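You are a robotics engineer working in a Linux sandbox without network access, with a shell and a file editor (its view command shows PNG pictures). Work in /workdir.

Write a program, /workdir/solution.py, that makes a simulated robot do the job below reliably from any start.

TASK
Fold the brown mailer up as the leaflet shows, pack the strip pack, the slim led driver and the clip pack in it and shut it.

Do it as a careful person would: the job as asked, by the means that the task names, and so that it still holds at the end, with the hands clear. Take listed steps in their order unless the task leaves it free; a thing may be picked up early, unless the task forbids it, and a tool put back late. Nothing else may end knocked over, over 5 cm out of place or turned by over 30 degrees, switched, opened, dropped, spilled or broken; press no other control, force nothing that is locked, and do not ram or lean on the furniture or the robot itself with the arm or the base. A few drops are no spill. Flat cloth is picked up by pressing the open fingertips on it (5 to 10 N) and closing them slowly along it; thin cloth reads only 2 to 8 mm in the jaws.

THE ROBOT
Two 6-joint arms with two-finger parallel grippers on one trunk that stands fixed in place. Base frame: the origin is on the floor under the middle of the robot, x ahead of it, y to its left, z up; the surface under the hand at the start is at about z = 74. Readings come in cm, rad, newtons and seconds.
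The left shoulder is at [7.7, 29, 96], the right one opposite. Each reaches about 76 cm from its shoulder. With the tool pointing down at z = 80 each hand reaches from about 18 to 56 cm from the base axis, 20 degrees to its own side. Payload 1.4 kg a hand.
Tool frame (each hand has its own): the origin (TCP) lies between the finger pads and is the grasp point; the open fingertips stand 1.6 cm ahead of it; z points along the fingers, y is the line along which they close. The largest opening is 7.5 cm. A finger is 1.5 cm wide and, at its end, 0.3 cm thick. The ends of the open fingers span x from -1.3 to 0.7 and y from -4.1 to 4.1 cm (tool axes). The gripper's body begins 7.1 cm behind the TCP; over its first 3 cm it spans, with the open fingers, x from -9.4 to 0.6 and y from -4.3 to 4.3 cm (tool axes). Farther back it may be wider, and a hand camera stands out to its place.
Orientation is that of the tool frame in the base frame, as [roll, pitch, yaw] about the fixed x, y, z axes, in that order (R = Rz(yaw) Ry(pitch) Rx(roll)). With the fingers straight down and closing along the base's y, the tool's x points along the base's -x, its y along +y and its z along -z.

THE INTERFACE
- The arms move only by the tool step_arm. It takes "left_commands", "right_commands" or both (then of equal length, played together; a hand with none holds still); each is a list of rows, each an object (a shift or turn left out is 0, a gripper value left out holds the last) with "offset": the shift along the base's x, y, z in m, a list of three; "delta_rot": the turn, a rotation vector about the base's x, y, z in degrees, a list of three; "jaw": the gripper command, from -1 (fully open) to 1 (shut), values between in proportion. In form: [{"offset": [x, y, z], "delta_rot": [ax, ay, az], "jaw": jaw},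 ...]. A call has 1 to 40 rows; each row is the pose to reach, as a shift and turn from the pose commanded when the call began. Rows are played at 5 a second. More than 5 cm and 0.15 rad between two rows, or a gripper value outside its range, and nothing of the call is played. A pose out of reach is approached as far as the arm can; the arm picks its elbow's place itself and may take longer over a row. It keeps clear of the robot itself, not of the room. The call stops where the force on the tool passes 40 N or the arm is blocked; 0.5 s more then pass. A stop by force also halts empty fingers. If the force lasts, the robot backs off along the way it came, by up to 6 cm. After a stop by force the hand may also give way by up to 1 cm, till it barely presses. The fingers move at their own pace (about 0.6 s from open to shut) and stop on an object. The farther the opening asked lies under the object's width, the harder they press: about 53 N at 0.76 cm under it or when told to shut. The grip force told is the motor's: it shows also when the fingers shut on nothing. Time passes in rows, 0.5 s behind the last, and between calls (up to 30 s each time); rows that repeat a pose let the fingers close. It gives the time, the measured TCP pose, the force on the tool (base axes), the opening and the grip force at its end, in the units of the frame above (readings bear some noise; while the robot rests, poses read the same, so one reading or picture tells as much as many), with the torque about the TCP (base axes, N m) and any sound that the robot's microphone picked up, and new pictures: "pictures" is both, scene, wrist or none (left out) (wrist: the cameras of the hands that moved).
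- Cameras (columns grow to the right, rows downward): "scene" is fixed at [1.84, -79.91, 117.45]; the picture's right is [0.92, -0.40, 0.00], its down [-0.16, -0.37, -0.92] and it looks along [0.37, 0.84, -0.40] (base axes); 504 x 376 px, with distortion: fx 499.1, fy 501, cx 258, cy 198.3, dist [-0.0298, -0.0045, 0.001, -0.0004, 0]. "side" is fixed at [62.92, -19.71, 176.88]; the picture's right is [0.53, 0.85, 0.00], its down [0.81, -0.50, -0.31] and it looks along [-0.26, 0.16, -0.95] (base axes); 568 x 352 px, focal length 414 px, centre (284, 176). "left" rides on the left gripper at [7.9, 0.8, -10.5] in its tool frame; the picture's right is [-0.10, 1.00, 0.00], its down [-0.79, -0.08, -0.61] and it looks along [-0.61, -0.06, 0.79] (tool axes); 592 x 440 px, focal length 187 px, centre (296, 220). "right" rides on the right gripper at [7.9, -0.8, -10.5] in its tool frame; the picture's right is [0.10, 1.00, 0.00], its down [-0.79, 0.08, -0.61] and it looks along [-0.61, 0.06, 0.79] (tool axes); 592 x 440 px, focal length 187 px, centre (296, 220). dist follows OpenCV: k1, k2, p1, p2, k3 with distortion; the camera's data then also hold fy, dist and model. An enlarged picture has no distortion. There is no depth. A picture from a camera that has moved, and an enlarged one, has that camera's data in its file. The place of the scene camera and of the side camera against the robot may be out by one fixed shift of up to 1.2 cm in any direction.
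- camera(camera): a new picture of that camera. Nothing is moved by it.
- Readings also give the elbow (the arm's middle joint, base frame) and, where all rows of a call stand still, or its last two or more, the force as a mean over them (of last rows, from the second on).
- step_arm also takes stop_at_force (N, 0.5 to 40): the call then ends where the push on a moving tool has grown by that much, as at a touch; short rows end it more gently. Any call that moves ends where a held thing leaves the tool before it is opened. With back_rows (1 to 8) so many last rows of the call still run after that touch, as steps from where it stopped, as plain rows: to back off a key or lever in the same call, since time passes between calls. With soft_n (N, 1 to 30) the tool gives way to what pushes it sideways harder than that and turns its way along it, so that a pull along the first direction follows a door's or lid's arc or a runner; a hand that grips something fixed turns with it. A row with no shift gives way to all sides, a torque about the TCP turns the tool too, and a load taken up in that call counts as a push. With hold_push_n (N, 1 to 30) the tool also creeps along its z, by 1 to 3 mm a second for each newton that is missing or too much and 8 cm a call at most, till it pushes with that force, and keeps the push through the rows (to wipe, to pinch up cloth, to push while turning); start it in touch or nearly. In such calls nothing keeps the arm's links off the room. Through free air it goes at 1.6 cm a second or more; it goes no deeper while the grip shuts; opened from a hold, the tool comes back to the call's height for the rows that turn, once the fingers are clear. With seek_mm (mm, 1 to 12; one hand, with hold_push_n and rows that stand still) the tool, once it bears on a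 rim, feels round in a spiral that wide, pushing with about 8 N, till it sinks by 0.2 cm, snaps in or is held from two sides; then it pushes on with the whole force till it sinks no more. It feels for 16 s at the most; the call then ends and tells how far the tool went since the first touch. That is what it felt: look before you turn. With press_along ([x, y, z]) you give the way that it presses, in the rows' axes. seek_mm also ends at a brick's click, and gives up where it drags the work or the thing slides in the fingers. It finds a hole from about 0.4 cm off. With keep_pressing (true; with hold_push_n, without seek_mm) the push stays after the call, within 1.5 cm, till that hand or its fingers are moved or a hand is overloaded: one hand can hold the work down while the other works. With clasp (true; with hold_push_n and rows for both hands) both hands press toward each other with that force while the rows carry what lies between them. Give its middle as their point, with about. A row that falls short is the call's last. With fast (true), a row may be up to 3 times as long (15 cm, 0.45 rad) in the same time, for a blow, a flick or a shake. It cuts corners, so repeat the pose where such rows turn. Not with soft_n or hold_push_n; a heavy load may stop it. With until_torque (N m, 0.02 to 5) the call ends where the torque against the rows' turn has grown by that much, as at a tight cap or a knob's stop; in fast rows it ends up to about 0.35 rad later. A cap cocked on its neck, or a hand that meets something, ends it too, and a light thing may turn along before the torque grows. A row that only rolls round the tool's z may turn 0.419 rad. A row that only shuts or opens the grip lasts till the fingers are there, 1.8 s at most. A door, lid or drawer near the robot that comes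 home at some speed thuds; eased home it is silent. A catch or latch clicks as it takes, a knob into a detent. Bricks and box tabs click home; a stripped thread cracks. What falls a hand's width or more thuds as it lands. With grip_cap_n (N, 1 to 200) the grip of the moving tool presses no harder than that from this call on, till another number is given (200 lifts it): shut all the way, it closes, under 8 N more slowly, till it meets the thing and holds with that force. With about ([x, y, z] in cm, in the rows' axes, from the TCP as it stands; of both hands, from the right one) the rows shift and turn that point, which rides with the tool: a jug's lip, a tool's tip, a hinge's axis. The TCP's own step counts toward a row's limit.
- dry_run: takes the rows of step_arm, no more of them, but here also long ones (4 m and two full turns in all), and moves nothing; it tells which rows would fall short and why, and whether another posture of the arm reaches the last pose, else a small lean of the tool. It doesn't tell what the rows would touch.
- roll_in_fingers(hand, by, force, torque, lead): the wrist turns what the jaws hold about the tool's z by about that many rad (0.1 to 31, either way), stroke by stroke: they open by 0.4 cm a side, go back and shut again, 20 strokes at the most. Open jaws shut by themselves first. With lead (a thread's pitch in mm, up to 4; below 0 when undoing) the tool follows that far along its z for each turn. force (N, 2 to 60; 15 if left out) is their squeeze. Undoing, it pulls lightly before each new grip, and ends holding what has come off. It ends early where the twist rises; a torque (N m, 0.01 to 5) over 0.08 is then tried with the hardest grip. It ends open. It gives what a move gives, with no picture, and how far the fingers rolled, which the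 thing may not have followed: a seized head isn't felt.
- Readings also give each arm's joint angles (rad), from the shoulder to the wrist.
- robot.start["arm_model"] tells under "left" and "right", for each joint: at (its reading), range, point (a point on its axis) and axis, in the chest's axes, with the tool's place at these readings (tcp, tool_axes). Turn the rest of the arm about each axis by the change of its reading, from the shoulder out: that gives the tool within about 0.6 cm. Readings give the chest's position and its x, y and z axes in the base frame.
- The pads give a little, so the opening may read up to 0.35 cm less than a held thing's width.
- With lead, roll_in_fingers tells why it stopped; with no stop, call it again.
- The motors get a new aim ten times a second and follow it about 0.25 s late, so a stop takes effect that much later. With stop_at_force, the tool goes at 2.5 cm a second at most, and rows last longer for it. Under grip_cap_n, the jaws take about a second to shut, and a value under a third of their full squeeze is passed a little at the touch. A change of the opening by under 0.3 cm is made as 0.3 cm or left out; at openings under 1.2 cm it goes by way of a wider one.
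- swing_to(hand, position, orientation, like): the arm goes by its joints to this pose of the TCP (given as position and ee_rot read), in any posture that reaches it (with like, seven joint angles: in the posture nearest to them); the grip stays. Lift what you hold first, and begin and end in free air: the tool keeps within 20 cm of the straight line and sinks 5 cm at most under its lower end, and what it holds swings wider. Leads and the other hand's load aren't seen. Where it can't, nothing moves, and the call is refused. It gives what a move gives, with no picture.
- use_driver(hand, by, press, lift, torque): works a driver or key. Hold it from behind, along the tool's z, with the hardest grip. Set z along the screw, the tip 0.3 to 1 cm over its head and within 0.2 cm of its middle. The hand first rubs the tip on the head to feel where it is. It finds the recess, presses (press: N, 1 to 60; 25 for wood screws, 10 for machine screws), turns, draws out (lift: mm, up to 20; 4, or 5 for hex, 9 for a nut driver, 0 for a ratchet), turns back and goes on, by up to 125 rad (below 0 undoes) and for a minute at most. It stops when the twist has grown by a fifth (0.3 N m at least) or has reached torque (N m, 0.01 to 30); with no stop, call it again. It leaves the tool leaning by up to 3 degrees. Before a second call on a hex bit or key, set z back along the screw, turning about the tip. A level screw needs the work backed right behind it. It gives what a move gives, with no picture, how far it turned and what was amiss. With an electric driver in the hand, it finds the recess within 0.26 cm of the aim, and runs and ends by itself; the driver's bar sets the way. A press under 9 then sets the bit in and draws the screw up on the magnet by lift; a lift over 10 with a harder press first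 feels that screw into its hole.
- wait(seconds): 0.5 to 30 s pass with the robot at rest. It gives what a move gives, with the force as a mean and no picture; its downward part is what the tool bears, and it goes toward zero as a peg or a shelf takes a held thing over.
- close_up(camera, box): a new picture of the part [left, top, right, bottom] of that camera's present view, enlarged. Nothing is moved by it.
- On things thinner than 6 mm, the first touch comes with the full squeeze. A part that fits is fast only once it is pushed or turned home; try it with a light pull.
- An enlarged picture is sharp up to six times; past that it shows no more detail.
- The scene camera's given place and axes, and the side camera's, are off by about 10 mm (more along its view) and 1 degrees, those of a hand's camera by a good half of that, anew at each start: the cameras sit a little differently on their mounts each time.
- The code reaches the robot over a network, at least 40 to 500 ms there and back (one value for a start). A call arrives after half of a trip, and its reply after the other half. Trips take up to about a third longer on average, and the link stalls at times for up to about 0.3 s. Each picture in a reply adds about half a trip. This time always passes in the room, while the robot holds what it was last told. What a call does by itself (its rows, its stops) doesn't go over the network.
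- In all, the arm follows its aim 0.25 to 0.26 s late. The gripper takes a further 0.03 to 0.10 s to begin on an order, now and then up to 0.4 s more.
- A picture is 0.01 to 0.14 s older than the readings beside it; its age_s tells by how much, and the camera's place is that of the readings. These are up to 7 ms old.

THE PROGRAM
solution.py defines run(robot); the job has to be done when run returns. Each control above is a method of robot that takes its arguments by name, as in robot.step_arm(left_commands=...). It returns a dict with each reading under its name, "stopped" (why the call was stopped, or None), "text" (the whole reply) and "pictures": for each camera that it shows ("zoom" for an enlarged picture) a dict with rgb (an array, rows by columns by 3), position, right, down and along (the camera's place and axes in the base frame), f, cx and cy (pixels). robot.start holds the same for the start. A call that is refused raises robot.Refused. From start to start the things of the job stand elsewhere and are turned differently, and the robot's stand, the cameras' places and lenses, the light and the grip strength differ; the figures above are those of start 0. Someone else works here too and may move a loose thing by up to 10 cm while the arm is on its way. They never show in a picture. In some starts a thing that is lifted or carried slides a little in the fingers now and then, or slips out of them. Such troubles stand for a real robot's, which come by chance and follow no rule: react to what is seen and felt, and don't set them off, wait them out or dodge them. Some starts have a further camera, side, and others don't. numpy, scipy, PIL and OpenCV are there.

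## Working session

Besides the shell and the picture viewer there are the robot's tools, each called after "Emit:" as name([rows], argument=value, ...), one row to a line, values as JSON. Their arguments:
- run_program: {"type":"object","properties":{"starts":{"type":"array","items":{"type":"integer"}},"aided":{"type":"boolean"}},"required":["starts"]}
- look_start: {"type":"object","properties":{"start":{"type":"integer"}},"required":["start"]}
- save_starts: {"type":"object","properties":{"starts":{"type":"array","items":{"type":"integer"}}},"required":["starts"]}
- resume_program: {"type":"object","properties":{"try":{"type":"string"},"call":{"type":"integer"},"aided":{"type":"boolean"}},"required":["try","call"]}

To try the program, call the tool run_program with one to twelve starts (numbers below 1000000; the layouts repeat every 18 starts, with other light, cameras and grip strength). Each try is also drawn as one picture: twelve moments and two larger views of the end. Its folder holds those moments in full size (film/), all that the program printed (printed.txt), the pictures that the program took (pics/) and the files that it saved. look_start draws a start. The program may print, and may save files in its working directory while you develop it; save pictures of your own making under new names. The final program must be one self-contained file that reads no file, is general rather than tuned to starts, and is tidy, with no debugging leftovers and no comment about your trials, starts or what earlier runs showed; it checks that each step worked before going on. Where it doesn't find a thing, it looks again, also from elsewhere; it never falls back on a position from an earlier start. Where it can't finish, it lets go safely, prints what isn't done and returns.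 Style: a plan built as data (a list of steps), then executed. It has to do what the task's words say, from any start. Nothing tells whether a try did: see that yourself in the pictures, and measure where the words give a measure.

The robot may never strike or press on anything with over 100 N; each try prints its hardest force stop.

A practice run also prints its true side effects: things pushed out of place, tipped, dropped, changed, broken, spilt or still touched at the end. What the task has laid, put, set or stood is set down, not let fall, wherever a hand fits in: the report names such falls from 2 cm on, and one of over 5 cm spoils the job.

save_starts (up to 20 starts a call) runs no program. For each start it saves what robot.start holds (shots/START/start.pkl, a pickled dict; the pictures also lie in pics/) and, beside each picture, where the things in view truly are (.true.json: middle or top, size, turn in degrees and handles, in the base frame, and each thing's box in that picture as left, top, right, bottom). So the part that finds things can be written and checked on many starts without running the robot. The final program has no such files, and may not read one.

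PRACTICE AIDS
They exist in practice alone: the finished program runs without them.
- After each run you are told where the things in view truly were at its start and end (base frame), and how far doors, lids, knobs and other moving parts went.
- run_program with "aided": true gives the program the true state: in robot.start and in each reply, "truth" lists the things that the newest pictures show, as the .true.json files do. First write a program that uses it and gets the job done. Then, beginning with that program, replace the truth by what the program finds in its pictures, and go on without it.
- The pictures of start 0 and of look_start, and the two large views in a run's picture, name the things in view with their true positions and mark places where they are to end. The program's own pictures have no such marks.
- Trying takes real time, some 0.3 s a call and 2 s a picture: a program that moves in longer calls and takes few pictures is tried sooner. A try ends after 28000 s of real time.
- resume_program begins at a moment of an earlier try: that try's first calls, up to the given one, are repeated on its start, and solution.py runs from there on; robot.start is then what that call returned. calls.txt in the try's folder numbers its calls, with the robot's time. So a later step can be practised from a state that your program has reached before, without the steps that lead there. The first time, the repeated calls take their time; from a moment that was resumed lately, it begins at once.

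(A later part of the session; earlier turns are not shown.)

Emit:
run_program(starts=[45006,61117,72008,83439,94510,105131,216012,327013,438494,549015,660130,771137])

```text
start 45006: the program ran to its end; ended at 910 s after 445 calls; force stops 0; side effects: none; picture: runs/117_start45006/film.png
truly, at the start (base frame, cm): brown mailer middle [30.6, -8.9, 74.1], turned -106.0 degrees; strip pack middle [37.5, -42.5, 74.8], turned -47.0 degrees; brown mailer inside top [31.0, -9.0, 74.3], turned -106.0 degrees; slim led driver middle [20.6, 14.5, 74.9], turned -75.0 degrees; clip pack middle [43.7, 28.5, 74.8], turned -21.0 degrees; brown mailer left front ear middle [25.3, 5.3, 74.1], turned to -0.0 degrees (shut 90.0, open 0.0); brown mailer right back ear middle [35.9, -23.1, 74.1], turned to 0.0 degrees (shut 90.0, open 0.0); brown mailer right outer wall middle [26.9, -21.6, 74.1], turned to -0.0 degrees (shut 90.0, open 0.0); brown mailer left outer wall middle [34.4, 3.7, 74.1], turned to -0.0 degrees (shut 90.0, open 0.0); brown mailer right wall top middle [25.8, -25.1, 74.1], turned to 0.0 degrees (shut 90.0, open 0.0); brown mailer left wall top middle [35.4, 7.3, 74.1], turned to 0.0 degrees (shut 90.0, open 0.0); brown mailer right inner wall middle [24.8, -28.6, 74.1], turned to 0.0 degrees (shut 90.0, open 0.0); brown mailer left inner wall middle [36.5, 10.8, 74.1], turned to 0.0 degrees (shut 90.0, open 0.0); brown mailer front wall middle [21.8, -6.3, 74.1], turned to 0.0 degrees (shut 90.0, open 0.0); brown mailer right lid wing middle [45.1, -24.9, 74.1], turned to 0.0 degrees (shut 90.0, open 0.0); brown mailer back wall middle [39.5, -11.5, 74.1], turned to -0.0 degrees (shut 90.0, open 0.0)
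truly, at the end (base frame, cm): brown mailer middle [41.0, 0.2, 74.1], turned -90.0 degrees; strip pack middle [38.1, -0.1, 75.1], turned 91.0 degrees; brown mailer inside top [41.4, 0.2, 74.3], turned -90.0 degrees; slim led driver middle [44.1, 2.4, 75.2], turned -87.0 degrees; brown mailer left wall top middle [40.9, 9.7, 80.8], turned to 90.6 degrees (shut 90.0, open 0.0); brown mailer right wall top middle [41.0, -9.4, 80.8], turned to 92.4 degrees (shut 90.0, open 0.0); brown mailer left front ear middle [37.6, 9.6, 77.4], turned to 89.5 degrees (shut 90.0, open 0.0); brown mailer right front ear middle [37.7, -9.4, 77.4], turned to 89.5 degrees (shut 90.0, open 0.0); brown mailer left outer wall middle [40.9, 10.0, 77.5], turned to 89.6 degrees (shut 90.0, open 0.0); brown mailer right outer wall middle [41.0, -9.7, 77.5], turned to 89.6 degrees (shut 90.0, open 0.0); brown mailer left lid wing middle [41.0, 8.4, 78.2], turned to 100.1 degrees (shut 90.0, open 0.0); brown mailer left inner wall middle [40.9, 9.3, 77.5], turned to 88.8 degrees (shut 90.0, open 0.0); brown mailer right lid wing middle [41.1, -8.0, 78.2], turned to 103.0 degrees (shut 90.0, open 0.0); brown mailer right inner wall middle [41.0, -9.0, 77.5], turned to 87.0 degrees (shut 90.0, open 0.0); brown mailer left back ear middle [44.1, 9.7, 77.3], turned to 89.5 degrees (shut 90.0, open 0.0); brown mailer lid middle [41.0, 0.2, 80.6], turned to 91.2 degrees (shut 90.0, open 0.0)
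truly, parts that move: brown mailer left front ear turns from 90 (shut) to 0 (open) degrees: -0 at the start, -0 to 172 on the way, 89.5 at the end; brown mailer right back ear turns from 90 (shut) to 0 (open) degrees: 0 at the start, -78.7 to 171.9 on the way, 89.5 at the end; brown mailer right outer wall turns from 90 (shut) to 0 (open) degrees: -0 at the start, -0.4 to 90.4 on the way, 89.6 at the end; brown mailer left outer wall turns from 90 (shut) to 0 (open) degrees: -0 at the start, -0 to 90.4 on the way, 89.6 at the end; brown mailer right wall top turns from 90 (shut) to 0 (open) degrees: 0 at the start, 0 to 99.5 on the way, 92.4 at the end; brown mailer left wall top turns from 90 (shut) to 0 (open) degrees: 0 at the start, 0 to 99.5 on the way, 90.6 at the end; brown mailer right inner wall turns from 90 (shut) to 0 (open) degrees: 0 at the start, 0 to 103.7 on the way, 87 at the end; brown mailer left inner wall turns from 90 (shut) to 0 (open) degrees: 0 at the start, 0 to 107.2 on the way, 88.8 at the end

start 61117: the program ran to its end; ended at 632 s after 374 calls; force stops 0; side effects: none; picture: runs/117_start61117/film.png
truly, at the start (base frame, cm): brown mailer middle [30.9, 9.4, 74.1], turned -126.0 degrees; strip pack middle [27.1, -32.0, 74.8], turned 3.0 degrees; brown mailer inside top [31.2, 9.2, 74.3], turned -126.0 degrees; slim led driver middle [29.3, 38.0, 74.9], turned 173.0 degrees; clip pack middle [48.8, 40.5, 74.8], turned 0.0 degrees; brown mailer right outer wall middle [23.1, -1.3, 74.1], turned to -0.0 degrees (shut 90.0, open 0.0); brown mailer right back ear middle [31.2, -5.7, 74.1], turned to 0.0 degrees (shut 90.0, open 0.0); brown mailer right wall top middle [21.0, -4.3, 74.1], turned to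 0.0 degrees (shut 90.0, open 0.0); brown mailer left inner wall middle [42.9, 26.1, 74.1], turned to 0.0 degrees (shut 90.0, open 0.0); brown mailer left wall top middle [40.8, 23.1, 74.1], turned to 0.0 degrees (shut 90.0, open 0.0); brown mailer left front ear middle [30.6, 24.6, 74.1], turned to -0.0 degrees (shut 90.0, open 0.0); brown mailer right inner wall middle [18.9, -7.2, 74.1], turned to 0.0 degrees (shut 90.0, open 0.0); brown mailer left outer wall middle [38.6, 20.1, 74.1], turned to -0.0 degrees (shut 90.0, open 0.0); brown mailer back wall middle [38.4, 4.0, 74.1], turned to -0.0 degrees (shut 90.0, open 0.0); brown mailer right front ear middle [16.4, 4.9, 74.1], turned to -0.0 degrees (shut 90.0, open 0.0); brown mailer right lid wing middle [39.2, -10.4, 74.1], turned to 0.0 degrees (shut 90.0, open 0.0)
truly, at the end (base frame, cm): brown mailer middle [39.7, -1.2, 74.1], turned -88.0 degrees; strip pack middle [36.9, -1.5, 75.1], turned 95.0 degrees; slim led driver middle [42.9, 1.2, 75.2], turned 95.0 degrees; clip pack middle [42.3, -5.6, 75.1], turned 3.0 degrees; brown mailer right wall top middle [40.1, -10.7, 80.8], turned to 92.3 degrees (shut 90.0, open 0.0); brown mailer left wall top middle [39.3, 8.3, 80.8], turned to 92.3 degrees (shut 90.0, open 0.0); brown mailer left front ear middle [36.0, 8.1, 77.4], turned to 89.5 degrees (shut 90.0, open 0.0); brown mailer right outer wall middle [40.1, -11.1, 77.5], turned to 89.6 degrees (shut 90.0, open 0.0); brown mailer left outer wall middle [39.2, 8.6, 77.5], turned to 89.6 degrees (shut 90.0, open 0.0); brown mailer left lid wing middle [39.4, 7.1, 78.2], turned to 98.8 degrees (shut 90.0, open 0.0); brown mailer right lid wing middle [40.1, -9.4, 78.2], turned to 102.9 degrees (shut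 90.0, open 0.0); brown mailer right inner wall middle [40.0, -10.3, 77.5], turned to 87.1 degrees (shut 90.0, open 0.0); brown mailer left inner wall middle [39.3, 7.9, 77.5], turned to 87.1 degrees (shut 90.0, open 0.0); brown mailer left back ear middle [42.5, 8.4, 77.3], turned to 89.5 degrees (shut 90.0, open 0.0); brown mailer right back ear middle [43.3, -10.6, 77.3], turned to 89.5 degrees (shut 90.0, open 0.0); brown mailer lid middle [39.7, -1.2, 80.6], turned to 91.2 degrees (shut 90.0, open 0.0)
truly, parts that move: brown mailer right outer wall turns from 90 (shut) to 0 (open) degrees: -0 at the start, -0.1 to 90.4 on the way, 89.6 at the end; brown mailer right back ear turns from 90 (shut) to 0 (open) degrees: 0 at the start, -79.3 to 171.5 on the way, 89.5 at the end; brown mailer right wall top turns from 90 (shut) to 0 (open) degrees: 0 at the start, 0 to 99.3 on the way, 92.3 at the end; brown mailer left inner wall turns from 90 (shut) to 0 (open) degrees: 0 at the start, 0 to 109.6 on the way, 87.1 at the end; brown mailer left wall top turns from 90 (shut) to 0 (open) degrees: 0 at the start, -0.1 to 99.4 on the way, 92.3 at the end; brown mailer left front ear turns from 90 (shut) to 0 (open) degrees: -0 at the start, -0 to 172 on the way, 89.5 at the end; brown mailer right inner wall turns from 90 (shut) to 0 (open) degrees: 0 at the start, 0 to 108.7 on the way, 87.1 at the end; brown mailer left outer wall turns from 90 (shut) to 0 (open) degrees: -0 at the start, -0.4 to 90.4 on the way, 89.6 at the end

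start 72008: the program ran to its end; ended at 615 s after 356 calls; force stops 0; side effects: none; picture: runs/117_start72008/film.png
truly, at the start (base frame, cm): brown mailer middle [31.9, 0.2, 74.1], turned -69.0 degrees; strip pack middle [40.8, -29.8, 74.8], turned -168.0 degrees; brown mailer inside top [32.3, 0.4, 74.3], turned -69.0 degrees; slim led driver middle [35.8, 44.3, 74.9], turned -68.0 degrees; clip pack middle [57.8, 38.5, 74.8], turned 67.0 degrees; brown mailer front wall middle [23.3, -3.2, 74.1], turned to 0.0 degrees (shut 90.0, open 0.0); brown mailer left inner wall middle [24.4, 19.3, 74.1], turned to 0.0 degrees (shut 90.0, open 0.0); brown mailer right front ear middle [27.9, -14.4, 74.1], turned to -0.0 degrees (shut 90.0, open 0.0); brown mailer left back ear middle [36.0, 14.8, 74.1], turned to 0.0 degrees (shut 90.0, open 0.0); brown mailer left wall top middle [25.7, 15.9, 74.1], turned to 0.0 degrees (shut 90.0, open 0.0); brown mailer right outer wall middle [36.8, -12.1, 74.1], turned to -0.0 degrees (shut 90.0, open 0.0); brown mailer left outer wall middle [27.1, 12.5, 74.1], turned to -0.0 degrees (shut 90.0, open 0.0); brown mailer left lid wing middle [44.9, 17.4, 74.1], turned to 0.0 degrees (shut 90.0, open 0.0); brown mailer right wall top middle [38.1, -15.5, 74.1], turned to 0.0 degrees (shut 90.0, open 0.0); brown mailer back wall middle [40.6, 3.6, 74.1], turned to -0.0 degrees (shut 90.0, open 0.0); brown mailer left front ear middle [19.0, 8.2, 74.1], turned to -0.0 degrees (shut 90.0, open 0.0)
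truly, at the end (base frame, cm): brown mailer middle [41.5, 0.8, 74.1], turned -87.0 degrees; strip pack middle [38.2, 0.9, 75.1], turned -85.0 degrees; brown mailer inside top [41.9, 0.8, 74.3], turned -87.0 degrees; slim led driver middle [44.4, 3.1, 75.2], turned -86.0 degrees; clip pack middle [43.5, -3.7, 75.1], turned 2.0 degrees; brown mailer right wall top middle [42.1, -8.7, 80.8], turned to 92.2 degrees (shut 90.0, open 0.0); brown mailer left wall top middle [41.0, 10.3, 80.8], turned to 91.5 degrees (shut 90.0, open 0.0); brown mailer left front ear middle [37.7, 10.1, 77.4], turned to 89.5 degrees (shut 90.0, open 0.0); brown mailer right front ear middle [38.8, -8.9, 77.4], turned to 89.5 degrees (shut 90.0, open 0.0); brown mailer right outer wall middle [42.1, -9.1, 77.5], turned to 89.6 degrees (shut 90.0, open 0.0); brown mailer left outer wall middle [41.0, 10.6, 77.5], turned to 89.6 degrees (shut 90.0, open 0.0); brown mailer right lid wing middle [42.1, -7.4, 78.2], turned to 102.9 degrees (shut 90.0, open 0.0); brown mailer left lid wing middle [41.2, 9.0, 78.2], turned to 99.8 degrees (shut 90.0, open 0.0); brown mailer right inner wall middle [42.1, -8.4, 77.5], turned to 87.2 degrees (shut 90.0, open 0.0); brown mailer left inner wall middle [41.0, 9.9, 77.5], turned to 87.9 degrees (shut 90.0, open 0.0); brown mailer left back ear middle [44.2, 10.4, 77.3], turned to 89.5 degrees (shut 90.0, open 0.0)
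truly, parts that move: brown mailer front wall turns from 90 (shut) to 0 (open) degrees: 0 at the start, 0 to 90 on the way, 89.2 at the end; brown mailer left inner wall turns from 90 (shut) to 0 (open) degrees: 0 at the start, 0 to 99.5 on the way, 87.9 at the end; brown mailer right front ear turns from 90 (shut) to 0 (open) degrees: -0 at the start, -0 to 172 on the way, 89.5 at the end; brown mailer left back ear turns from 90 (shut) to 0 (open) degrees: 0 at the start, -79.3 to 170.1 on the way, 89.5 at the end; brown mailer left wall top turns from 90 (shut) to 0 (open) degrees: 0 at the start, 0 to 99.6 on the way, 91.5 at the end; brown mailer right outer wall turns from 90 (shut) to 0 (open) degrees: -0 at the start, -0 to 90.4 on the way, 89.6 at the end; brown mailer left outer wall turns from 90 (shut) to 0 (open) degrees: -0 at the start, -0.1 to 90.4 on the way, 89.6 at the end; brown mailer left lid wing turns from 90 (shut) to 0 (open) degrees: 0 at the start, 0 to 172 on the way, 99.8 at the end

start 83439: the program ran to its end; ended at 694 s after 412 calls; force stops 0; side effects: none; picture: runs/117_start83439/film.png
truly, at the start (base frame, cm): brown mailer middle [33.1, -17.4, 74.1], turned -88.0 degrees; strip pack middle [28.7, -48.2, 74.8], turned 161.0 degrees; brown mailer inside top [33.5, -17.3, 74.3], turned -88.0 degrees; slim led driver middle [23.8, 23.4, 74.9], turned 109.0 degrees; clip pack middle [44.1, 6.8, 74.8], turned 36.0 degrees; brown mailer left front ear middle [23.7, -5.5, 74.1], turned to -0.0 degrees (shut 90.0, open 0.0); brown mailer left wall top middle [32.6, -0.5, 74.1], turned to 0.0 degrees (shut 90.0, open 0.0); brown mailer left outer wall middle [32.7, -4.2, 74.1], turned to -0.0 degrees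 (shut 90.0, open 0.0); brown mailer left inner wall middle [32.5, 3.2, 74.1], turned to 0.0 degrees (shut 90.0, open 0.0); brown mailer right outer wall middle [33.6, -30.5, 74.1], turned to -0.0 degrees (shut 90.0, open 0.0); brown mailer right wall top middle [33.7, -34.2, 74.1], turned to 0.0 degrees (shut 90.0, open 0.0); brown mailer right inner wall middle [33.8, -37.9, 74.1], turned to 0.0 degrees (shut 90.0, open 0.0); brown mailer right back ear middle [42.6, -29.2, 74.1], turned to 0.0 degrees (shut 90.0, open 0.0); brown mailer right front ear middle [24.4, -29.8, 74.1], turned to -0.0 degrees (shut 90.0, open 0.0); brown mailer left back ear middle [41.9, -5.0, 74.1], turned to 0.0 degrees (shut 90.0, open 0.0); brown mailer front wall middle [23.9, -17.6, 74.1], turned to 0.0 degrees (shut 90.0, open 0.0)
truly, at the end (base frame, cm): brown mailer middle [39.7, 0.7, 74.1], turned -88.0 degrees; strip pack middle [36.7, 0.4, 75.1], turned -86.0 degrees; slim led driver middle [42.7, 3.0, 75.2], turned 95.0 degrees; brown mailer left wall top middle [39.3, 10.2, 80.8], turned to 92.7 degrees (shut 90.0, open 0.0); brown mailer right wall top middle [40.1, -8.8, 80.8], turned to 91.2 degrees (shut 90.0, open 0.0); brown mailer left front ear middle [36.0, 10.1, 77.4], turned to 89.5 degrees (shut 90.0, open 0.0); brown mailer left outer wall middle [39.3, 10.6, 77.5], turned to 89.6 degrees (shut 90.0, open 0.0); brown mailer left lid wing middle [39.5, 9.0, 78.2], turned to 98.9 degrees (shut 90.0, open 0.0); brown mailer left inner wall middle [39.3, 9.9, 77.5], turned to 86.7 degrees (shut 90.0, open 0.0); brown mailer right outer wall middle [40.1, -9.1, 77.5], turned to 89.6 degrees (shut 90.0, open 0.0); brown mailer right lid wing middle [40.1, -7.4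, 78.2], turned to 102.9 degrees (shut 90.0, open 0.0); brown mailer right inner wall middle [40.0, -8.4, 77.5], turned to 88.2 degrees (shut 90.0, open 0.0); brown mailer left back ear middle [42.5, 10.4, 77.3], turned to 89.5 degrees (shut 90.0, open 0.0); brown mailer right back ear middle [43.2, -8.7, 77.3], turned to 89.5 degrees (shut 90.0, open 0.0); brown mailer lid middle [39.7, 0.7, 80.6], turned to 91.2 degrees (shut 90.0, open 0.0); brown mailer front wall middle [33.7, 0.5, 77.5], turned to 89.2 degrees (shut 90.0, open 0.0)
truly, parts that move: brown mailer left front ear turns from 90 (shut) to 0 (open) degrees: -0 at the start, -0 to 172 on the way, 89.5 at the end; brown mailer left wall top turns from 90 (shut) to 0 (open) degrees: 0 at the start, 0 to 98.6 on the way, 92.7 at the end; brown mailer left outer wall turns from 90 (shut) to 0 (open) degrees: -0 at the start, -0.1 to 90.4 on the way, 89.6 at the end; brown mailer left inner wall turns from 90 (shut) to 0 (open) degrees: 0 at the start, 0 to 109.6 on the way, 86.7 at the end; brown mailer right outer wall turns from 90 (shut) to 0 (open) degrees: -0 at the start, -0 to 90.4 on the way, 89.6 at the end; brown mailer right wall top turns from 90 (shut) to 0 (open) degrees: 0 at the start, 0 to 98.2 on the way, 91.2 at the end; brown mailer right inner wall turns from 90 (shut) to 0 (open) degrees: 0 at the start, 0 to 108.7 on the way, 88.2 at the end; brown mailer right back ear turns from 90 (shut) to 0 (open) degrees: 0 at the start, -79.7 to 171.9 on the way, 89.5 at the end

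start 94510: the program ran to its end; ended at 717 s after 382 calls; force stops 1, the hardest at 40 N; side effects: none; picture: runs/117_start94510/film.png
truly, at the start (base frame, cm): brown mailer middle [35.2, 0.4, 74.1], turned -97.0 degrees; strip pack middle [47.4, -32.2, 74.8], turned 11.0 degrees; brown mailer inside top [35.6, 0.4, 74.3], turned -97.0 degrees; slim led driver middle [47.4, 36.4, 74.9], turned 14.0 degrees; clip pack middle [45.1, 49.2, 74.8], turned -107.0 degrees; brown mailer right front ear middle [24.8, -10.6, 74.1], turned to -0.0 degrees (shut 90.0, open 0.0); brown mailer front wall middle [26.1, 1.5, 74.1], turned to 0.0 degrees (shut 90.0, open 0.0); brown mailer right outer wall middle [33.7, -12.7, 74.1], turned to -0.0 degrees (shut 90.0, open 0.0); brown mailer right wall top middle [33.3, -16.4, 74.1], turned to 0.0 degrees (shut 90.0, open 0.0); brown mailer left front ear middle [27.6, 13.5, 74.1], turned to -0.0 degrees (shut 90.0, open 0.0); brown mailer right inner wall middle [32.9, -20.0, 74.1], turned to 0.0 degrees (shut 90.0, open 0.0); brown mailer left wall top middle [37.2, 17.2, 74.1], turned to 0.0 degrees (shut 90.0, open 0.0); brown mailer left outer wall middle [36.8, 13.5, 74.1], turned to -0.0 degrees (shut 90.0, open 0.0); brown mailer left inner wall middle [37.6, 20.8, 74.1], turned to 0.0 degrees (shut 90.0, open 0.0); brown mailer right back ear middle [42.9, -12.7, 74.1], turned to 0.0 degrees (shut 90.0, open 0.0); brown mailer back wall middle [44.5, -0.6, 74.1], turned to -0.0 degrees (shut 90.0, open 0.0)
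truly, at the end (base frame, cm): brown mailer middle [40.7, 0.0, 74.1], turned -92.0 degrees; strip pack middle [37.7, 0.0, 75.1], turned 90.0 degrees; brown mailer inside top [41.1, 0.0, 74.3], turned -92.0 degrees; slim led driver middle [43.9, 2.2, 75.2], turned -91.0 degrees; clip pack middle [42.5, -4.6, 75.1], turned 178.0 degrees; brown mailer left wall top middle [41.0, 9.5, 80.9], turned to 90.2 degrees (shut 90.0, open 0.0); brown mailer right wall top middle [40.5, -9.5, 80.8], turned to 92.0 degrees (shut 90.0, open 0.0); brown mailer left front ear middle [37.7, 9.6, 77.4], turned to 89.5 degrees (shut 90.0, open 0.0); brown mailer right front ear middle [37.2, -9.4, 77.4], turned to 89.5 degrees (shut 90.0, open 0.0); brown mailer left outer wall middle [41.0, 9.8, 77.5], turned to 89.6 degrees (shut 90.0, open 0.0); brown mailer right outer wall middle [40.4, -9.9, 77.5], turned to 89.6 degrees (shut 90.0, open 0.0); brown mailer left lid wing middle [41.0, 8.2, 78.2], turned to 100.0 degrees (shut 90.0, open 0.0); brown mailer left inner wall middle [41.0, 9.1, 77.6], turned to 89.2 degrees (shut 90.0, open 0.0); brown mailer right lid wing middle [40.6, -8.2, 78.2], turned to 103.0 degrees (shut 90.0, open 0.0); brown mailer right inner wall middle [40.5, -9.2, 77.5], turned to 87.4 degrees (shut 90.0, open 0.0); brown mailer left back ear middle [44.2, 9.4, 77.3], turned to 89.5 degrees (shut 90.0, open 0.0)
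truly, parts that move: brown mailer right front ear turns from 90 (shut) to 0 (open) degrees: -0 at the start, -0 to 172 on the way, 89.5 at the end; brown mailer front wall turns from 90 (shut) to 0 (open) degrees: 0 at the start, 0 to 90.1 on the way, 89.2 at the end; brown mailer right outer wall turns from 90 (shut) to 0 (open) degrees: -0 at the start, -0.1 to 90.4 on the way, 89.6 at the end; brown mailer right wall top turns from 90 (shut) to 0 (open) degrees: 0 at the start, 0 to 99.4 on the way, 92 at the end; brown mailer left front ear turns from 90 (shut) to 0 (open) degrees: -0 at the start, -0 to 172 on the way, 89.5 at the end; brown mailer right inner wall turns from 90 (shut) to 0 (open) degrees: 0 at the start, 0 to 109.8 on the way, 87.4 at the end; brown mailer left wall top turns from 90 (shut) to 0 (open) degrees: 0 at the start, 0 to 99.3 on the way, 90.2 at the end; brown mailer left outer wall turns from 90 (shut) to 0 (open) degrees: -0 at the start, -0 to 90.4 on the way, 89.6 at the end

start 105131: the program ran to its end; ended at 713 s after 440 calls; force stops 0; side effects: none; picture: runs/117_start105131/film.png
truly, at the start (base frame, cm): brown mailer middle [44.4, -2.1, 74.1], turned -95.0 degrees; strip pack middle [66.2, -40.0, 74.8], turned -24.0 degrees; brown mailer inside top [44.8, -2.2, 74.3], turned -95.0 degrees; slim led driver middle [58.8, 32.2, 74.9], turned 102.0 degrees; clip pack middle [37.5, 28.7, 74.8], turned 4.0 degrees; brown mailer left front ear middle [36.3, 10.7, 74.1], turned to -0.0 degrees (shut 90.0, open 0.0); brown mailer right front ear middle [34.2, -13.4, 74.1], turned to -0.0 degrees (shut 90.0, open 0.0); brown mailer front wall middle [35.2, -1.3, 74.1], turned to 0.0 degrees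 (shut 90.0, open 0.0); brown mailer left outer wall middle [45.5, 11.0, 74.1], turned to -0.0 degrees (shut 90.0, open 0.0); brown mailer left wall top middle [45.8, 14.7, 74.1], turned to 0.0 degrees (shut 90.0, open 0.0); brown mailer left inner wall middle [46.1, 18.3, 74.1], turned to 0.0 degrees (shut 90.0, open 0.0); brown mailer right outer wall middle [43.2, -15.3, 74.1], turned to -0.0 degrees (shut 90.0, open 0.0); brown mailer right wall top middle [42.9, -18.9, 74.1], turned to 0.0 degrees (shut 90.0, open 0.0); brown mailer right inner wall middle [42.6, -22.6, 74.1], turned to 0.0 degrees (shut 90.0, open 0.0); brown mailer right back ear middle [52.4, -15.0, 74.1], turned to 0.0 degrees (shut 90.0, open 0.0); brown mailer left back ear middle [54.5, 9.2, 74.1], turned to 0.0 degrees (shut 90.0, open 0.0)
truly, at the end (base frame, cm): brown mailer middle [40.0, 1.4, 74.1], turned -88.0 degrees; strip pack middle [37.1, 1.2, 75.1], turned 93.0 degrees; brown mailer inside top [40.4, 1.4, 74.3], turned -88.0 degrees; slim led driver middle [43.0, 3.6, 75.2], turned -88.0 degrees; brown mailer left wall top middle [39.7, 10.9, 80.9], turned to 89.1 degrees (shut 90.0, open 0.0); brown mailer right wall top middle [40.3, -8.2, 80.8], turned to 91.8 degrees (shut 90.0, open 0.0); brown mailer left front ear middle [36.4, 10.8, 77.4], turned to 89.5 degrees (shut 90.0, open 0.0); brown mailer left outer wall middle [39.7, 11.2, 77.5], turned to 89.6 degrees (shut 90.0, open 0.0); brown mailer left lid wing middle [39.8, 9.7, 78.2], turned to 98.8 degrees (shut 90.0, open 0.0); brown mailer right outer wall middle [40.3, -8.5, 77.5], turned to 89.6 degrees (shut 90.0, open 0.0); brown mailer left inner wall middle [39.7, 10.5, 77.6], turned to 90.2 degrees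 (shut 90.0, open 0.0); brown mailer right lid wing middle [40.4, -6.8, 78.2], turned to 102.8 degrees (shut 90.0, open 0.0); brown mailer right inner wall middle [40.3, -7.8, 77.5], turned to 87.6 degrees (shut 90.0, open 0.0); brown mailer left back ear middle [42.9, 11.0, 77.3], turned to 89.5 degrees (shut 90.0, open 0.0); brown mailer right back ear middle [43.5, -8.0, 77.3], turned to 89.5 degrees (shut 90.0, open 0.0); brown mailer lid middle [40.0, 1.4, 80.6], turned to 91.2 degrees (shut 90.0, open 0.0)
truly, parts that move: brown mailer left front ear turns from 90 (shut) to 0 (open) degrees: -0 at the start, -0 to 172 on the way, 89.5 at the end; brown mailer right front ear turns from 90 (shut) to 0 (open) degrees: -0 at the start, -0 to 172 on the way, 89.5 at the end; brown mailer front wall turns from 90 (shut) to 0 (open) degrees: 0 at the start, 0 to 90.1 on the way, 89.2 at the end; brown mailer left outer wall turns from 90 (shut) to 0 (open) degrees: -0 at the start, -0 to 90.4 on the way, 89.6 at the end; brown mailer left wall top turns from 90 (shut) to 0 (open) degrees: 0 at the start, 0 to 99.5 on the way, 89.1 at the end; brown mailer left inner wall turns from 90 (shut) to 0 (open) degrees: 0 at the start, 0 to 104.3 on the way, 90.2 at the end; brown mailer right outer wall turns from 90 (shut) to 0 (open) degrees: -0 at the start, -0 to 90.4 on the way, 89.6 at the end; brown mailer right wall top turns from 90 (shut) to 0 (open) degrees: 0 at the start, 0 to 99.5 on the way, 91.8 at the end

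start 216012: the program ran to its end; ended at 697 s after 389 calls; force stops 0; side effects: none; picture: runs/117_start216012/film.png
truly, at the start (base frame, cm): brown mailer middle [32.9, -3.4, 74.1], turned -76.0 degrees; strip pack middle [39.1, -36.7, 74.8], turned 55.0 degrees; brown mailer inside top [33.3, -3.3, 74.3], turned -76.0 degrees; slim led driver middle [51.1, 35.4, 74.9], turned 84.0 degrees; clip pack middle [42.3, 24.8, 74.8], turned 108.0 degrees; brown mailer right outer wall middle [36.1, -16.2, 74.1], turned to -0.0 degrees (shut 90.0, open 0.0); brown mailer right wall top middle [37.0, -19.8, 74.1], turned to 0.0 degrees (shut 90.0, open 0.0); brown mailer right inner wall middle [37.9, -23.3, 74.1], turned to 0.0 degrees (shut 90.0, open 0.0); brown mailer right back ear middle [44.7, -12.9, 74.1], turned to 0.0 degrees (shut 90.0, open 0.0); brown mailer right front ear middle [27.0, -17.4, 74.1], turned to -0.0 degrees (shut 90.0, open 0.0); brown mailer left wall top middle [28.8, 13.0, 74.1], turned to 0.0 degrees (shut 90.0, open 0.0); brown mailer left inner wall middle [27.9, 16.5, 74.1], turned to 0.0 degrees (shut 90.0, open 0.0); brown mailer left outer wall middle [29.7, 9.4, 74.1], turned to -0.0 degrees (shut 90.0, open 0.0); brown mailer left back ear middle [38.8, 10.6, 74.1], turned to 0.0 degrees (shut 90.0, open 0.0); brown mailer back wall middle [41.9, -1.1, 74.1], turned to -0.0 degrees (shut 90.0, open 0.0); brown mailer front wall middle [24.0, -5.6, 74.1], turned to 0.0 degrees (shut 90.0, open 0.0)
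truly, at the end (base frame, cm): brown mailer middle [40.7, 0.8, 74.1], turned -89.0 degrees; strip pack middle [37.7, 0.5, 75.1], turned 92.0 degrees; brown mailer inside top [41.1, 0.8, 74.3], turned -89.0 degrees; slim led driver middle [43.7, 3.2, 75.2], turned 93.0 degrees; clip pack middle [42.8, -3.7, 75.1], turned -179.0 degrees; brown mailer left wall top middle [40.5, 10.3, 80.9], turned to 89.6 degrees (shut 90.0, open 0.0); brown mailer right wall top middle [41.0, -8.8, 80.8], turned to 92.4 degrees (shut 90.0, open 0.0); brown mailer left front ear middle [37.2, 10.2, 77.4], turned to 89.5 degrees (shut 90.0, open 0.0); brown mailer right front ear middle [37.7, -8.8, 77.4], turned to 89.5 degrees (shut 90.0, open 0.0); brown mailer left outer wall middle [40.5, 10.6, 77.5], turned to 89.6 degrees (shut 90.0, open 0.0); brown mailer right outer wall middle [41.0, -9.1, 77.5], turned to 89.6 degrees (shut 90.0, open 0.0); brown mailer left lid wing middle [40.6, 9.0, 78.2], turned to 99.5 degrees (shut 90.0, open 0.0); brown mailer left inner wall middle [40.5, 9.9, 77.6], turned to 89.8 degrees (shut 90.0, open 0.0); brown mailer right lid wing middle [41.0, -7.4, 78.2], turned to 102.9 degrees (shut 90.0, open 0.0); brown mailer right inner wall middle [41.0, -8.4, 77.5], turned to 87.0 degrees (shut 90.0, open 0.0); brown mailer left back ear middle [43.7, 10.3, 77.3], turned to 89.5 degrees (shut 90.0, open 0.0)
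truly, parts that move: brown mailer right outer wall turns from 90 (shut) to 0 (open) degrees: -0 at the start, -0 to 90.4 on the way, 89.6 at the end; brown mailer right wall top turns from 90 (shut) to 0 (open) degrees: 0 at the start, 0 to 99.5 on the way, 92.4 at the end; brown mailer right inner wall turns from 90 (shut) to 0 (open) degrees: 0 at the start, 0 to 100.8 on the way, 87 at the end; brown mailer right back ear turns from 90 (shut) to 0 (open) degrees: 0 at the start, -78.5 to 172 on the way, 89.5 at the end; brown mailer right front ear turns from 90 (shut) to 0 (open) degrees: -0 at the start, -0 to 172 on the way, 89.5 at the end; brown mailer left wall top turns from 90 (shut) to 0 (open) degrees: 0 at the start, 0 to 99.6 on the way, 89.6 at the end; brown mailer left inner wall turns from 90 (shut) to 0 (open) degrees: 0 at the start, 0 to 109.6 on the way, 89.8 at the end; brown mailer left outer wall turns from 90 (shut) to 0 (open) degrees: -0 at the start, -0 to 90.4 on the way, 89.6 at the end

start 327013: the program ran to its end; ended at 674 s after 389 calls; force stops 0; side effects: none; picture: runs/117_start327013/film.png
truly, at the start (base frame, cm): brown mailer middle [30.9, 9.4, 74.1], turned -126.0 degrees; strip pack middle [27.1, -32.0, 74.8], turned 3.0 degrees; brown mailer inside top [31.2, 9.2, 74.3], turned -126.0 degrees; slim led driver middle [29.3, 38.0, 74.9], turned 173.0 degrees; clip pack middle [48.8, 40.5, 74.8], turned 0.0 degrees; brown mailer right outer wall middle [23.1, -1.3, 74.1], turned to -0.0 degrees (shut 90.0, open 0.0); brown mailer right back ear middle [31.2, -5.7, 74.1], turned to 0.0 degrees (shut 90.0, open 0.0); brown mailer right wall top middle [21.0, -4.3, 74.1], turned to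 0.0 degrees (shut 90.0, open 0.0); brown mailer right inner wall middle [18.9, -7.2, 74.1], turned to 0.0 degrees (shut 90.0, open 0.0); brown mailer back wall middle [38.4, 4.0, 74.1], turned to -0.0 degrees (shut 90.0, open 0.0); brown mailer right front ear middle [16.4, 4.9, 74.1], turned to -0.0 degrees (shut 90.0, open 0.0); brown mailer front wall middle [23.4, 14.8, 74.1], turned to 0.0 degrees (shut 90.0, open 0.0); brown mailer right lid wing middle [39.2, -10.4, 74.1], turned to 0.0 degrees (shut 90.0, open 0.0); brown mailer lid middle [45.7, -1.3, 74.1], turned to -0.0 degrees (shut 90.0, open 0.0); brown mailer left front ear middle [30.6, 24.6, 74.1], turned to -0.0 degrees (shut 90.0, open 0.0); brown mailer left outer wall middle [38.6, 20.1, 74.1], turned to -0.0 degrees (shut 90.0, open 0.0)
truly, at the end (base frame, cm): brown mailer middle [40.7, -0.5, 74.1], turned -86.0 degrees; strip pack middle [38.1, -1.1, 75.1], turned 95.0 degrees; brown mailer inside top [41.1, -0.4, 74.3], turned -86.0 degrees; slim led driver middle [43.7, 2.1, 75.2], turned 98.0 degrees; clip pack middle [43.6, -4.9, 75.1], turned 5.0 degrees; brown mailer left wall top middle [40.0, 9.0, 80.8], turned to 91.8 degrees (shut 90.0, open 0.0); brown mailer right wall top middle [41.4, -10.0, 80.9], turned to 90.4 degrees (shut 90.0, open 0.0); brown mailer left front ear middle [36.7, 8.8, 77.4], turned to 89.5 degrees (shut 90.0, open 0.0); brown mailer right front ear middle [38.1, -10.2, 77.4], turned to 89.5 degrees (shut 90.0, open 0.0); brown mailer left outer wall middle [40.0, 9.4, 77.5], turned to 89.6 degrees (shut 90.0, open 0.0); brown mailer right outer wall middle [41.5, -10.3, 77.5], turned to 89.6 degrees (shut 90.0, open 0.0); brown mailer left lid wing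 middle [40.2, 7.8, 78.2], turned to 99.2 degrees (shut 90.0, open 0.0); brown mailer left inner wall middle [40.0, 8.7, 77.5], turned to 87.6 degrees (shut 90.0, open 0.0); brown mailer right lid wing middle [41.4, -8.6, 78.2], turned to 102.8 degrees (shut 90.0, open 0.0); brown mailer right inner wall middle [41.4, -9.6, 77.5], turned to 89.0 degrees (shut 90.0, open 0.0); brown mailer left back ear middle [43.2, 9.3, 77.3], turned to 89.5 degrees (shut 90.0, open 0.0)
truly, parts that move: brown mailer right outer wall turns from 90 (shut) to 0 (open) degrees: -0 at the start, -0.1 to 90.4 on the way, 89.6 at the end; brown mailer right back ear turns from 90 (shut) to 0 (open) degrees: 0 at the start, -79.4 to 171.9 on the way, 89.5 at the end; brown mailer right wall top turns from 90 (shut) to 0 (open) degrees: 0 at the start, 0 to 99.5 on the way, 90.4 at the end; brown mailer right inner wall turns from 90 (shut) to 0 (open) degrees: 0 at the start, 0 to 109.2 on the way, 89 at the end; brown mailer back wall turns from 90 (shut) to 0 (open) degrees: -0 at the start, -0 to 161.8 on the way, 91.1 at the end; brown mailer right front ear turns from 90 (shut) to 0 (open) degrees: -0 at the start, -0 to 172 on the way, 89.5 at the end; brown mailer front wall turns from 90 (shut) to 0 (open) degrees: 0 at the start, 0 to 89.7 on the way, 89.2 at the end; brown mailer right lid wing turns from 90 (shut) to 0 (open) degrees: 0 at the start, 0 to 172 on the way, 102.8 at the end

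start 438494: the program ran to its end; ended at 721 s after 410 calls; force stops 0; side effects: none; picture: runs/117_start438494/film.png
truly, at the start (base frame, cm): brown mailer middle [27.1, -4.2, 74.1], turned -122.0 degrees; strip pack middle [50.0, -34.3, 74.8], turned 107.0 degrees; brown mailer inside top [27.5, -4.4, 74.3], turned -122.0 degrees; slim led driver middle [42.5, 33.1, 74.9], turned 119.0 degrees; clip pack middle [54.2, 13.9, 74.8], turned -51.0 degrees; brown mailer left inner wall middle [37.9, 13.2, 74.1], turned to 0.0 degrees (shut 90.0, open 0.0); brown mailer right lid wing middle [36.9, -23.4, 74.1], turned to 0.0 degrees (shut 90.0, open 0.0); brown mailer left wall top middle [36.0, 10.1, 74.1], turned to 0.0 degrees (shut 90.0, open 0.0); brown mailer right back ear middle [28.5, -19.3, 74.1], turned to 0.0 degrees (shut 90.0, open 0.0); brown mailer left outer wall middle [34.1, 7.0, 74.1], turned to -0.0 degrees (shut 90.0, open 0.0); brown mailer lid middle [42.7, -13.9, 74.1], turned to -0.0 degrees (shut 90.0, open 0.0); brown mailer back wall middle [35.0, -9.1, 74.1], turned to -0.0 degrees (shut 90.0, open 0.0); brown mailer left front ear middle [25.8, 10.9, 74.1], turned to -0.0 degrees (shut 90.0, open 0.0); brown mailer right outer wall middle [20.2, -15.4, 74.1], turned to -0.0 degrees (shut 90.0, open 0.0); brown mailer tuck flap middle [50.2, -18.5, 74.1], turned to -0.0 degrees (shut 90.0, open 0.0); brown mailer left back ear middle [41.3, 1.3, 74.1], turned to 0.0 degrees (shut 90.0, open 0.0)
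truly, at the end (base frame, cm): brown mailer middle [40.1, 0.2, 74.1], turned -86.0 degrees; strip pack middle [37.2, -0.2, 75.1], turned -83.0 degrees; brown mailer inside top [40.5, 0.3, 74.3], turned -86.0 degrees; slim led driver middle [42.9, 2.8, 75.2], turned 96.0 degrees; clip pack middle [42.8, -4.1, 75.1], turned 5.0 degrees; brown mailer left wall top middle [39.4, 9.7, 80.8], turned to 92.4 degrees (shut 90.0, open 0.0); brown mailer right wall top middle [40.8, -9.2, 80.8], turned to 92.1 degrees (shut 90.0, open 0.0); brown mailer left front ear middle [36.1, 9.5, 77.4], turned to 89.5 degrees (shut 90.0, open 0.0); brown mailer left outer wall middle [39.4, 10.1, 77.5], turned to 89.6 degrees (shut 90.0, open 0.0); brown mailer right outer wall middle [40.8, -9.6, 77.5], turned to 89.6 degrees (shut 90.0, open 0.0); brown mailer left lid wing middle [39.6, 8.5, 78.2], turned to 99.6 degrees (shut 90.0, open 0.0); brown mailer left inner wall middle [39.5, 9.4, 77.5], turned to 87.0 degrees (shut 90.0, open 0.0); brown mailer right lid wing middle [40.8, -7.9, 78.2], turned to 103.0 degrees (shut 90.0, open 0.0); brown mailer right inner wall middle [40.7, -8.9, 77.5], turned to 87.3 degrees (shut 90.0, open 0.0); brown mailer left back ear middle [42.6, 10.0, 77.3], turned to 89.5 degrees (shut 90.0, open 0.0); brown mailer right back ear middle [43.9, -9.0, 77.3], turned to 89.5 degrees (shut 90.0, open 0.0)
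truly, parts that move: brown mailer left inner wall turns from 90 (shut) to 0 (open) degrees: 0 at the start, 0 to 109.6 on the way, 87 at the end; brown mailer right lid wing turns from 90 (shut) to 0 (open) degrees: 0 at the start, 0 to 172 on the way, 103 at the end; brown mailer left wall top turns from 90 (shut) to 0 (open) degrees: 0 at the start, 0 to 99.5 on the way, 92.4 at the end; brown mailer right back ear turns from 90 (shut) to 0 (open) degrees: 0 at the start, -79 to 172 on the way, 89.5 at the end; brown mailer left outer wall turns from 90 (shut) to 0 (open) degrees: -0 at the start, -0 to 90.4 on the way, 89.6 at the end; brown mailer lid turns from 90 (shut) to 0 (open) degrees: -0 at the start, -1.3 to 91.2 on the way, 91.2 at the end; brown mailer back wall turns from 90 (shut) to 0 (open) degrees: -0 at the start, -0.1 to 161.9 on the way, 91.1 at the end; brown mailer left front ear turns from 90 (shut) to 0 (open) degrees: -0 at the start, -0 to 172 on the way, 89.5 at the end

start 549015: the program ran to its end; ended at 720 s after 414 calls; force stops 0; side effects: none; picture: runs/117_start549015/film.png
truly, at the start (base frame, cm): brown mailer middle [32.9, -2.9, 74.1], turned -103.0 degrees; strip pack middle [31.4, -38.5, 74.8], turned 74.0 degrees; brown mailer inside top [33.3, -3.0, 74.3], turned -103.0 degrees; slim led driver middle [28.6, 34.2, 74.9], turned 127.0 degrees; clip pack middle [53.6, 17.9, 74.8], turned 3.0 degrees; brown mailer left inner wall middle [37.7, 17.1, 74.1], turned to 0.0 degrees (shut 90.0, open 0.0); brown mailer left wall top middle [36.8, 13.5, 74.1], turned to 0.0 degrees (shut 90.0, open 0.0); brown mailer right back ear middle [39.0, -16.8, 74.1], turned to 0.0 degrees (shut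 90.0, open 0.0); brown mailer left outer wall middle [36.0, 9.9, 74.1], turned to -0.0 degrees (shut 90.0, open 0.0); brown mailer right outer wall middle [29.9, -15.7, 74.1], turned to -0.0 degrees (shut 90.0, open 0.0); brown mailer right wall top middle [29.0, -19.3, 74.1], turned to 0.0 degrees (shut 90.0, open 0.0); brown mailer left front ear middle [26.9, 11.0, 74.1], turned to -0.0 degrees (shut 90.0, open 0.0); brown mailer right inner wall middle [28.2, -22.8, 74.1], turned to 0.0 degrees (shut 90.0, open 0.0); brown mailer right lid wing middle [48.2, -18.0, 74.1], turned to 0.0 degrees (shut 90.0, open 0.0); brown mailer left back ear middle [44.6, 6.8, 74.1], turned to 0.0 degrees (shut 90.0, open 0.0); brown mailer back wall middle [41.9, -5.0, 74.1], turned to -0.0 degrees (shut 90.0, open 0.0)
truly, at the end (base frame, cm): brown mailer middle [40.2, 0.3, 74.1], turned -88.0 degrees; strip pack middle [37.2, -0.3, 75.1], turned -87.0 degrees; brown mailer inside top [40.6, 0.3, 74.3], turned -88.0 degrees; slim led driver middle [43.2, 2.8, 75.2], turned 96.0 degrees; clip pack middle [42.6, -4.1, 75.1], turned 3.0 degrees; brown mailer left wall top middle [39.8, 9.8, 80.8], turned to 92.2 degrees (shut 90.0, open 0.0); brown mailer right wall top middle [40.6, -9.3, 80.8], turned to 91.8 degrees (shut 90.0, open 0.0); brown mailer left front ear middle [36.5, 9.6, 77.4], turned to 89.5 degrees (shut 90.0, open 0.0); brown mailer right front ear middle [37.3, -9.4, 77.4], turned to 89.5 degrees (shut 90.0, open 0.0); brown mailer left outer wall middle [39.8, 10.1, 77.5], turned to 89.6 degrees (shut 90.0, open 0.0); brown mailer right outer wall middle [40.6, -9.6, 77.5], turned to 89.6 degrees (shut 90.0, open 0.0); brown mailer left lid wing middle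 [40.0, 8.5, 78.2], turned to 99.6 degrees (shut 90.0, open 0.0); brown mailer left inner wall middle [39.9, 9.4, 77.5], turned to 87.2 degrees (shut 90.0, open 0.0); brown mailer right lid wing middle [40.6, -7.9, 78.2], turned to 103.0 degrees (shut 90.0, open 0.0); brown mailer right inner wall middle [40.6, -8.9, 77.5], turned to 87.6 degrees (shut 90.0, open 0.0); brown mailer left back ear middle [43.0, 9.9, 77.3], turned to 89.5 degrees (shut 90.0, open 0.0)
truly, parts that move: brown mailer left inner wall turns from 90 (shut) to 0 (open) degrees: 0 at the start, 0 to 109.3 on the way, 87.2 at the end; brown mailer left wall top turns from 90 (shut) to 0 (open) degrees: 0 at the start, 0 to 98.2 on the way, 92.2 at the end; brown mailer right back ear turns from 90 (shut) to 0 (open) degrees: 0 at the start, -78.8 to 172 on the way, 89.5 at the end; brown mailer left outer wall turns from 90 (shut) to 0 (open) degrees: -0 at the start, -0 to 90.4 on the way, 89.6 at the end; brown mailer right outer wall turns from 90 (shut) to 0 (open) degrees: -0 at the start, -0.1 to 90.4 on the way, 89.6 at the end; brown mailer right wall top turns from 90 (shut) to 0 (open) degrees: 0 at the start, 0 to 98.7 on the way, 91.8 at the end; brown mailer left front ear turns from 90 (shut) to 0 (open) degrees: -0 at the start, -0 to 172 on the way, 89.5 at the end; brown mailer right inner wall turns from 90 (shut) to 0 (open) degrees: 0 at the start, 0 to 110.4 on the way, 87.6 at the end

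start 660130: the program ran to its end; ended at 694 s after 390 calls; force stops 0; side effects: none; picture: runs/117_start660130/film.png
truly, at the start (base frame, cm): brown mailer middle [38.4, 3.6, 74.1], turned -115.0 degrees; strip pack middle [64.6, -26.9, 74.8], turned -106.0 degrees; brown mailer inside top [38.8, 3.5, 74.3], turned -115.0 degrees; slim led driver middle [44.9, 39.6, 74.9], turned 162.0 degrees; clip pack middle [62.3, 25.3, 74.8], turned 57.0 degrees; brown mailer left front ear middle [35.2, 18.5, 74.1], turned to -0.0 degrees (shut 90.0, open 0.0); brown mailer right front ear middle [25.0, -3.5, 74.1], turned to -0.0 degrees (shut 90.0, open 0.0); brown mailer right outer wall middle [32.8, -8.3, 74.1], turned to -0.0 degrees (shut 90.0, open 0.0); brown mailer right wall top middle [31.3, -11.7, 74.1], turned to 0.0 degrees (shut 90.0, open 0.0); brown mailer left outer wall middle [43.9, 15.6, 74.1], turned to -0.0 degrees (shut 90.0, open 0.0); brown mailer left wall top middle [45.5, 19.0, 74.1], turned to 0.0 degrees (shut 90.0, open 0.0); brown mailer right inner wall middle [29.8, -15.0, 74.1], turned to 0.0 degrees (shut 90.0, open 0.0); brown mailer left inner wall middle [47.0, 22.2, 74.1], turned to 0.0 degrees (shut 90.0, open 0.0); brown mailer front wall middle [30.0, 7.5, 74.1], turned to 0.0 degrees (shut 90.0, open 0.0); brown mailer right back ear middle [41.6, -11.2, 74.1], turned to 0.0 degrees (shut 90.0, open 0.0); brown mailer left back ear middle [51.8, 10.8, 74.1], turned to 0.0 degrees (shut 90.0, open 0.0)
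truly, at the end (base frame, cm): brown mailer middle [41.0, -0.3, 74.1], turned -85.0 degrees; strip pack middle [37.8, -0.7, 75.1], turned 96.0 degrees; brown mailer inside top [41.4, -0.3, 74.3], turned -85.0 degrees; slim led driver middle [43.6, 2.3, 75.2], turned 97.0 degrees; clip pack middle [43.6, -4.5, 75.1], turned -175.0 degrees; brown mailer left wall top middle [40.1, 9.2, 80.8], turned to 91.7 degrees (shut 90.0, open 0.0); brown mailer right wall top middle [41.9, -9.8, 80.8], turned to 91.6 degrees (shut 90.0, open 0.0); brown mailer left front ear middle [36.8, 8.9, 77.4], turned to 89.5 degrees (shut 90.0, open 0.0); brown mailer left outer wall middle [40.1, 9.5, 77.5], turned to 89.6 degrees (shut 90.0, open 0.0); brown mailer right outer wall middle [41.9, -10.1, 77.5], turned to 89.6 degrees (shut 90.0, open 0.0); brown mailer left lid wing middle [40.3, 8.0, 78.2], turned to 99.3 degrees (shut 90.0, open 0.0); brown mailer left inner wall middle [40.1, 8.8, 77.5], turned to 87.7 degrees (shut 90.0, open 0.0); brown mailer right lid wing middle [41.8, -8.4, 78.2], turned to 102.8 degrees (shut 90.0, open 0.0); brown mailer right inner wall middle [41.8, -9.4, 77.5], turned to 87.8 degrees (shut 90.0, open 0.0); brown mailer left back ear middle [43.3, 9.5, 77.3], turned to 89.5 degrees (shut 90.0, open 0.0); brown mailer right back ear middle [45.1, -9.5, 77.3], turned to 89.5 degrees (shut 90.0, open 0.0)
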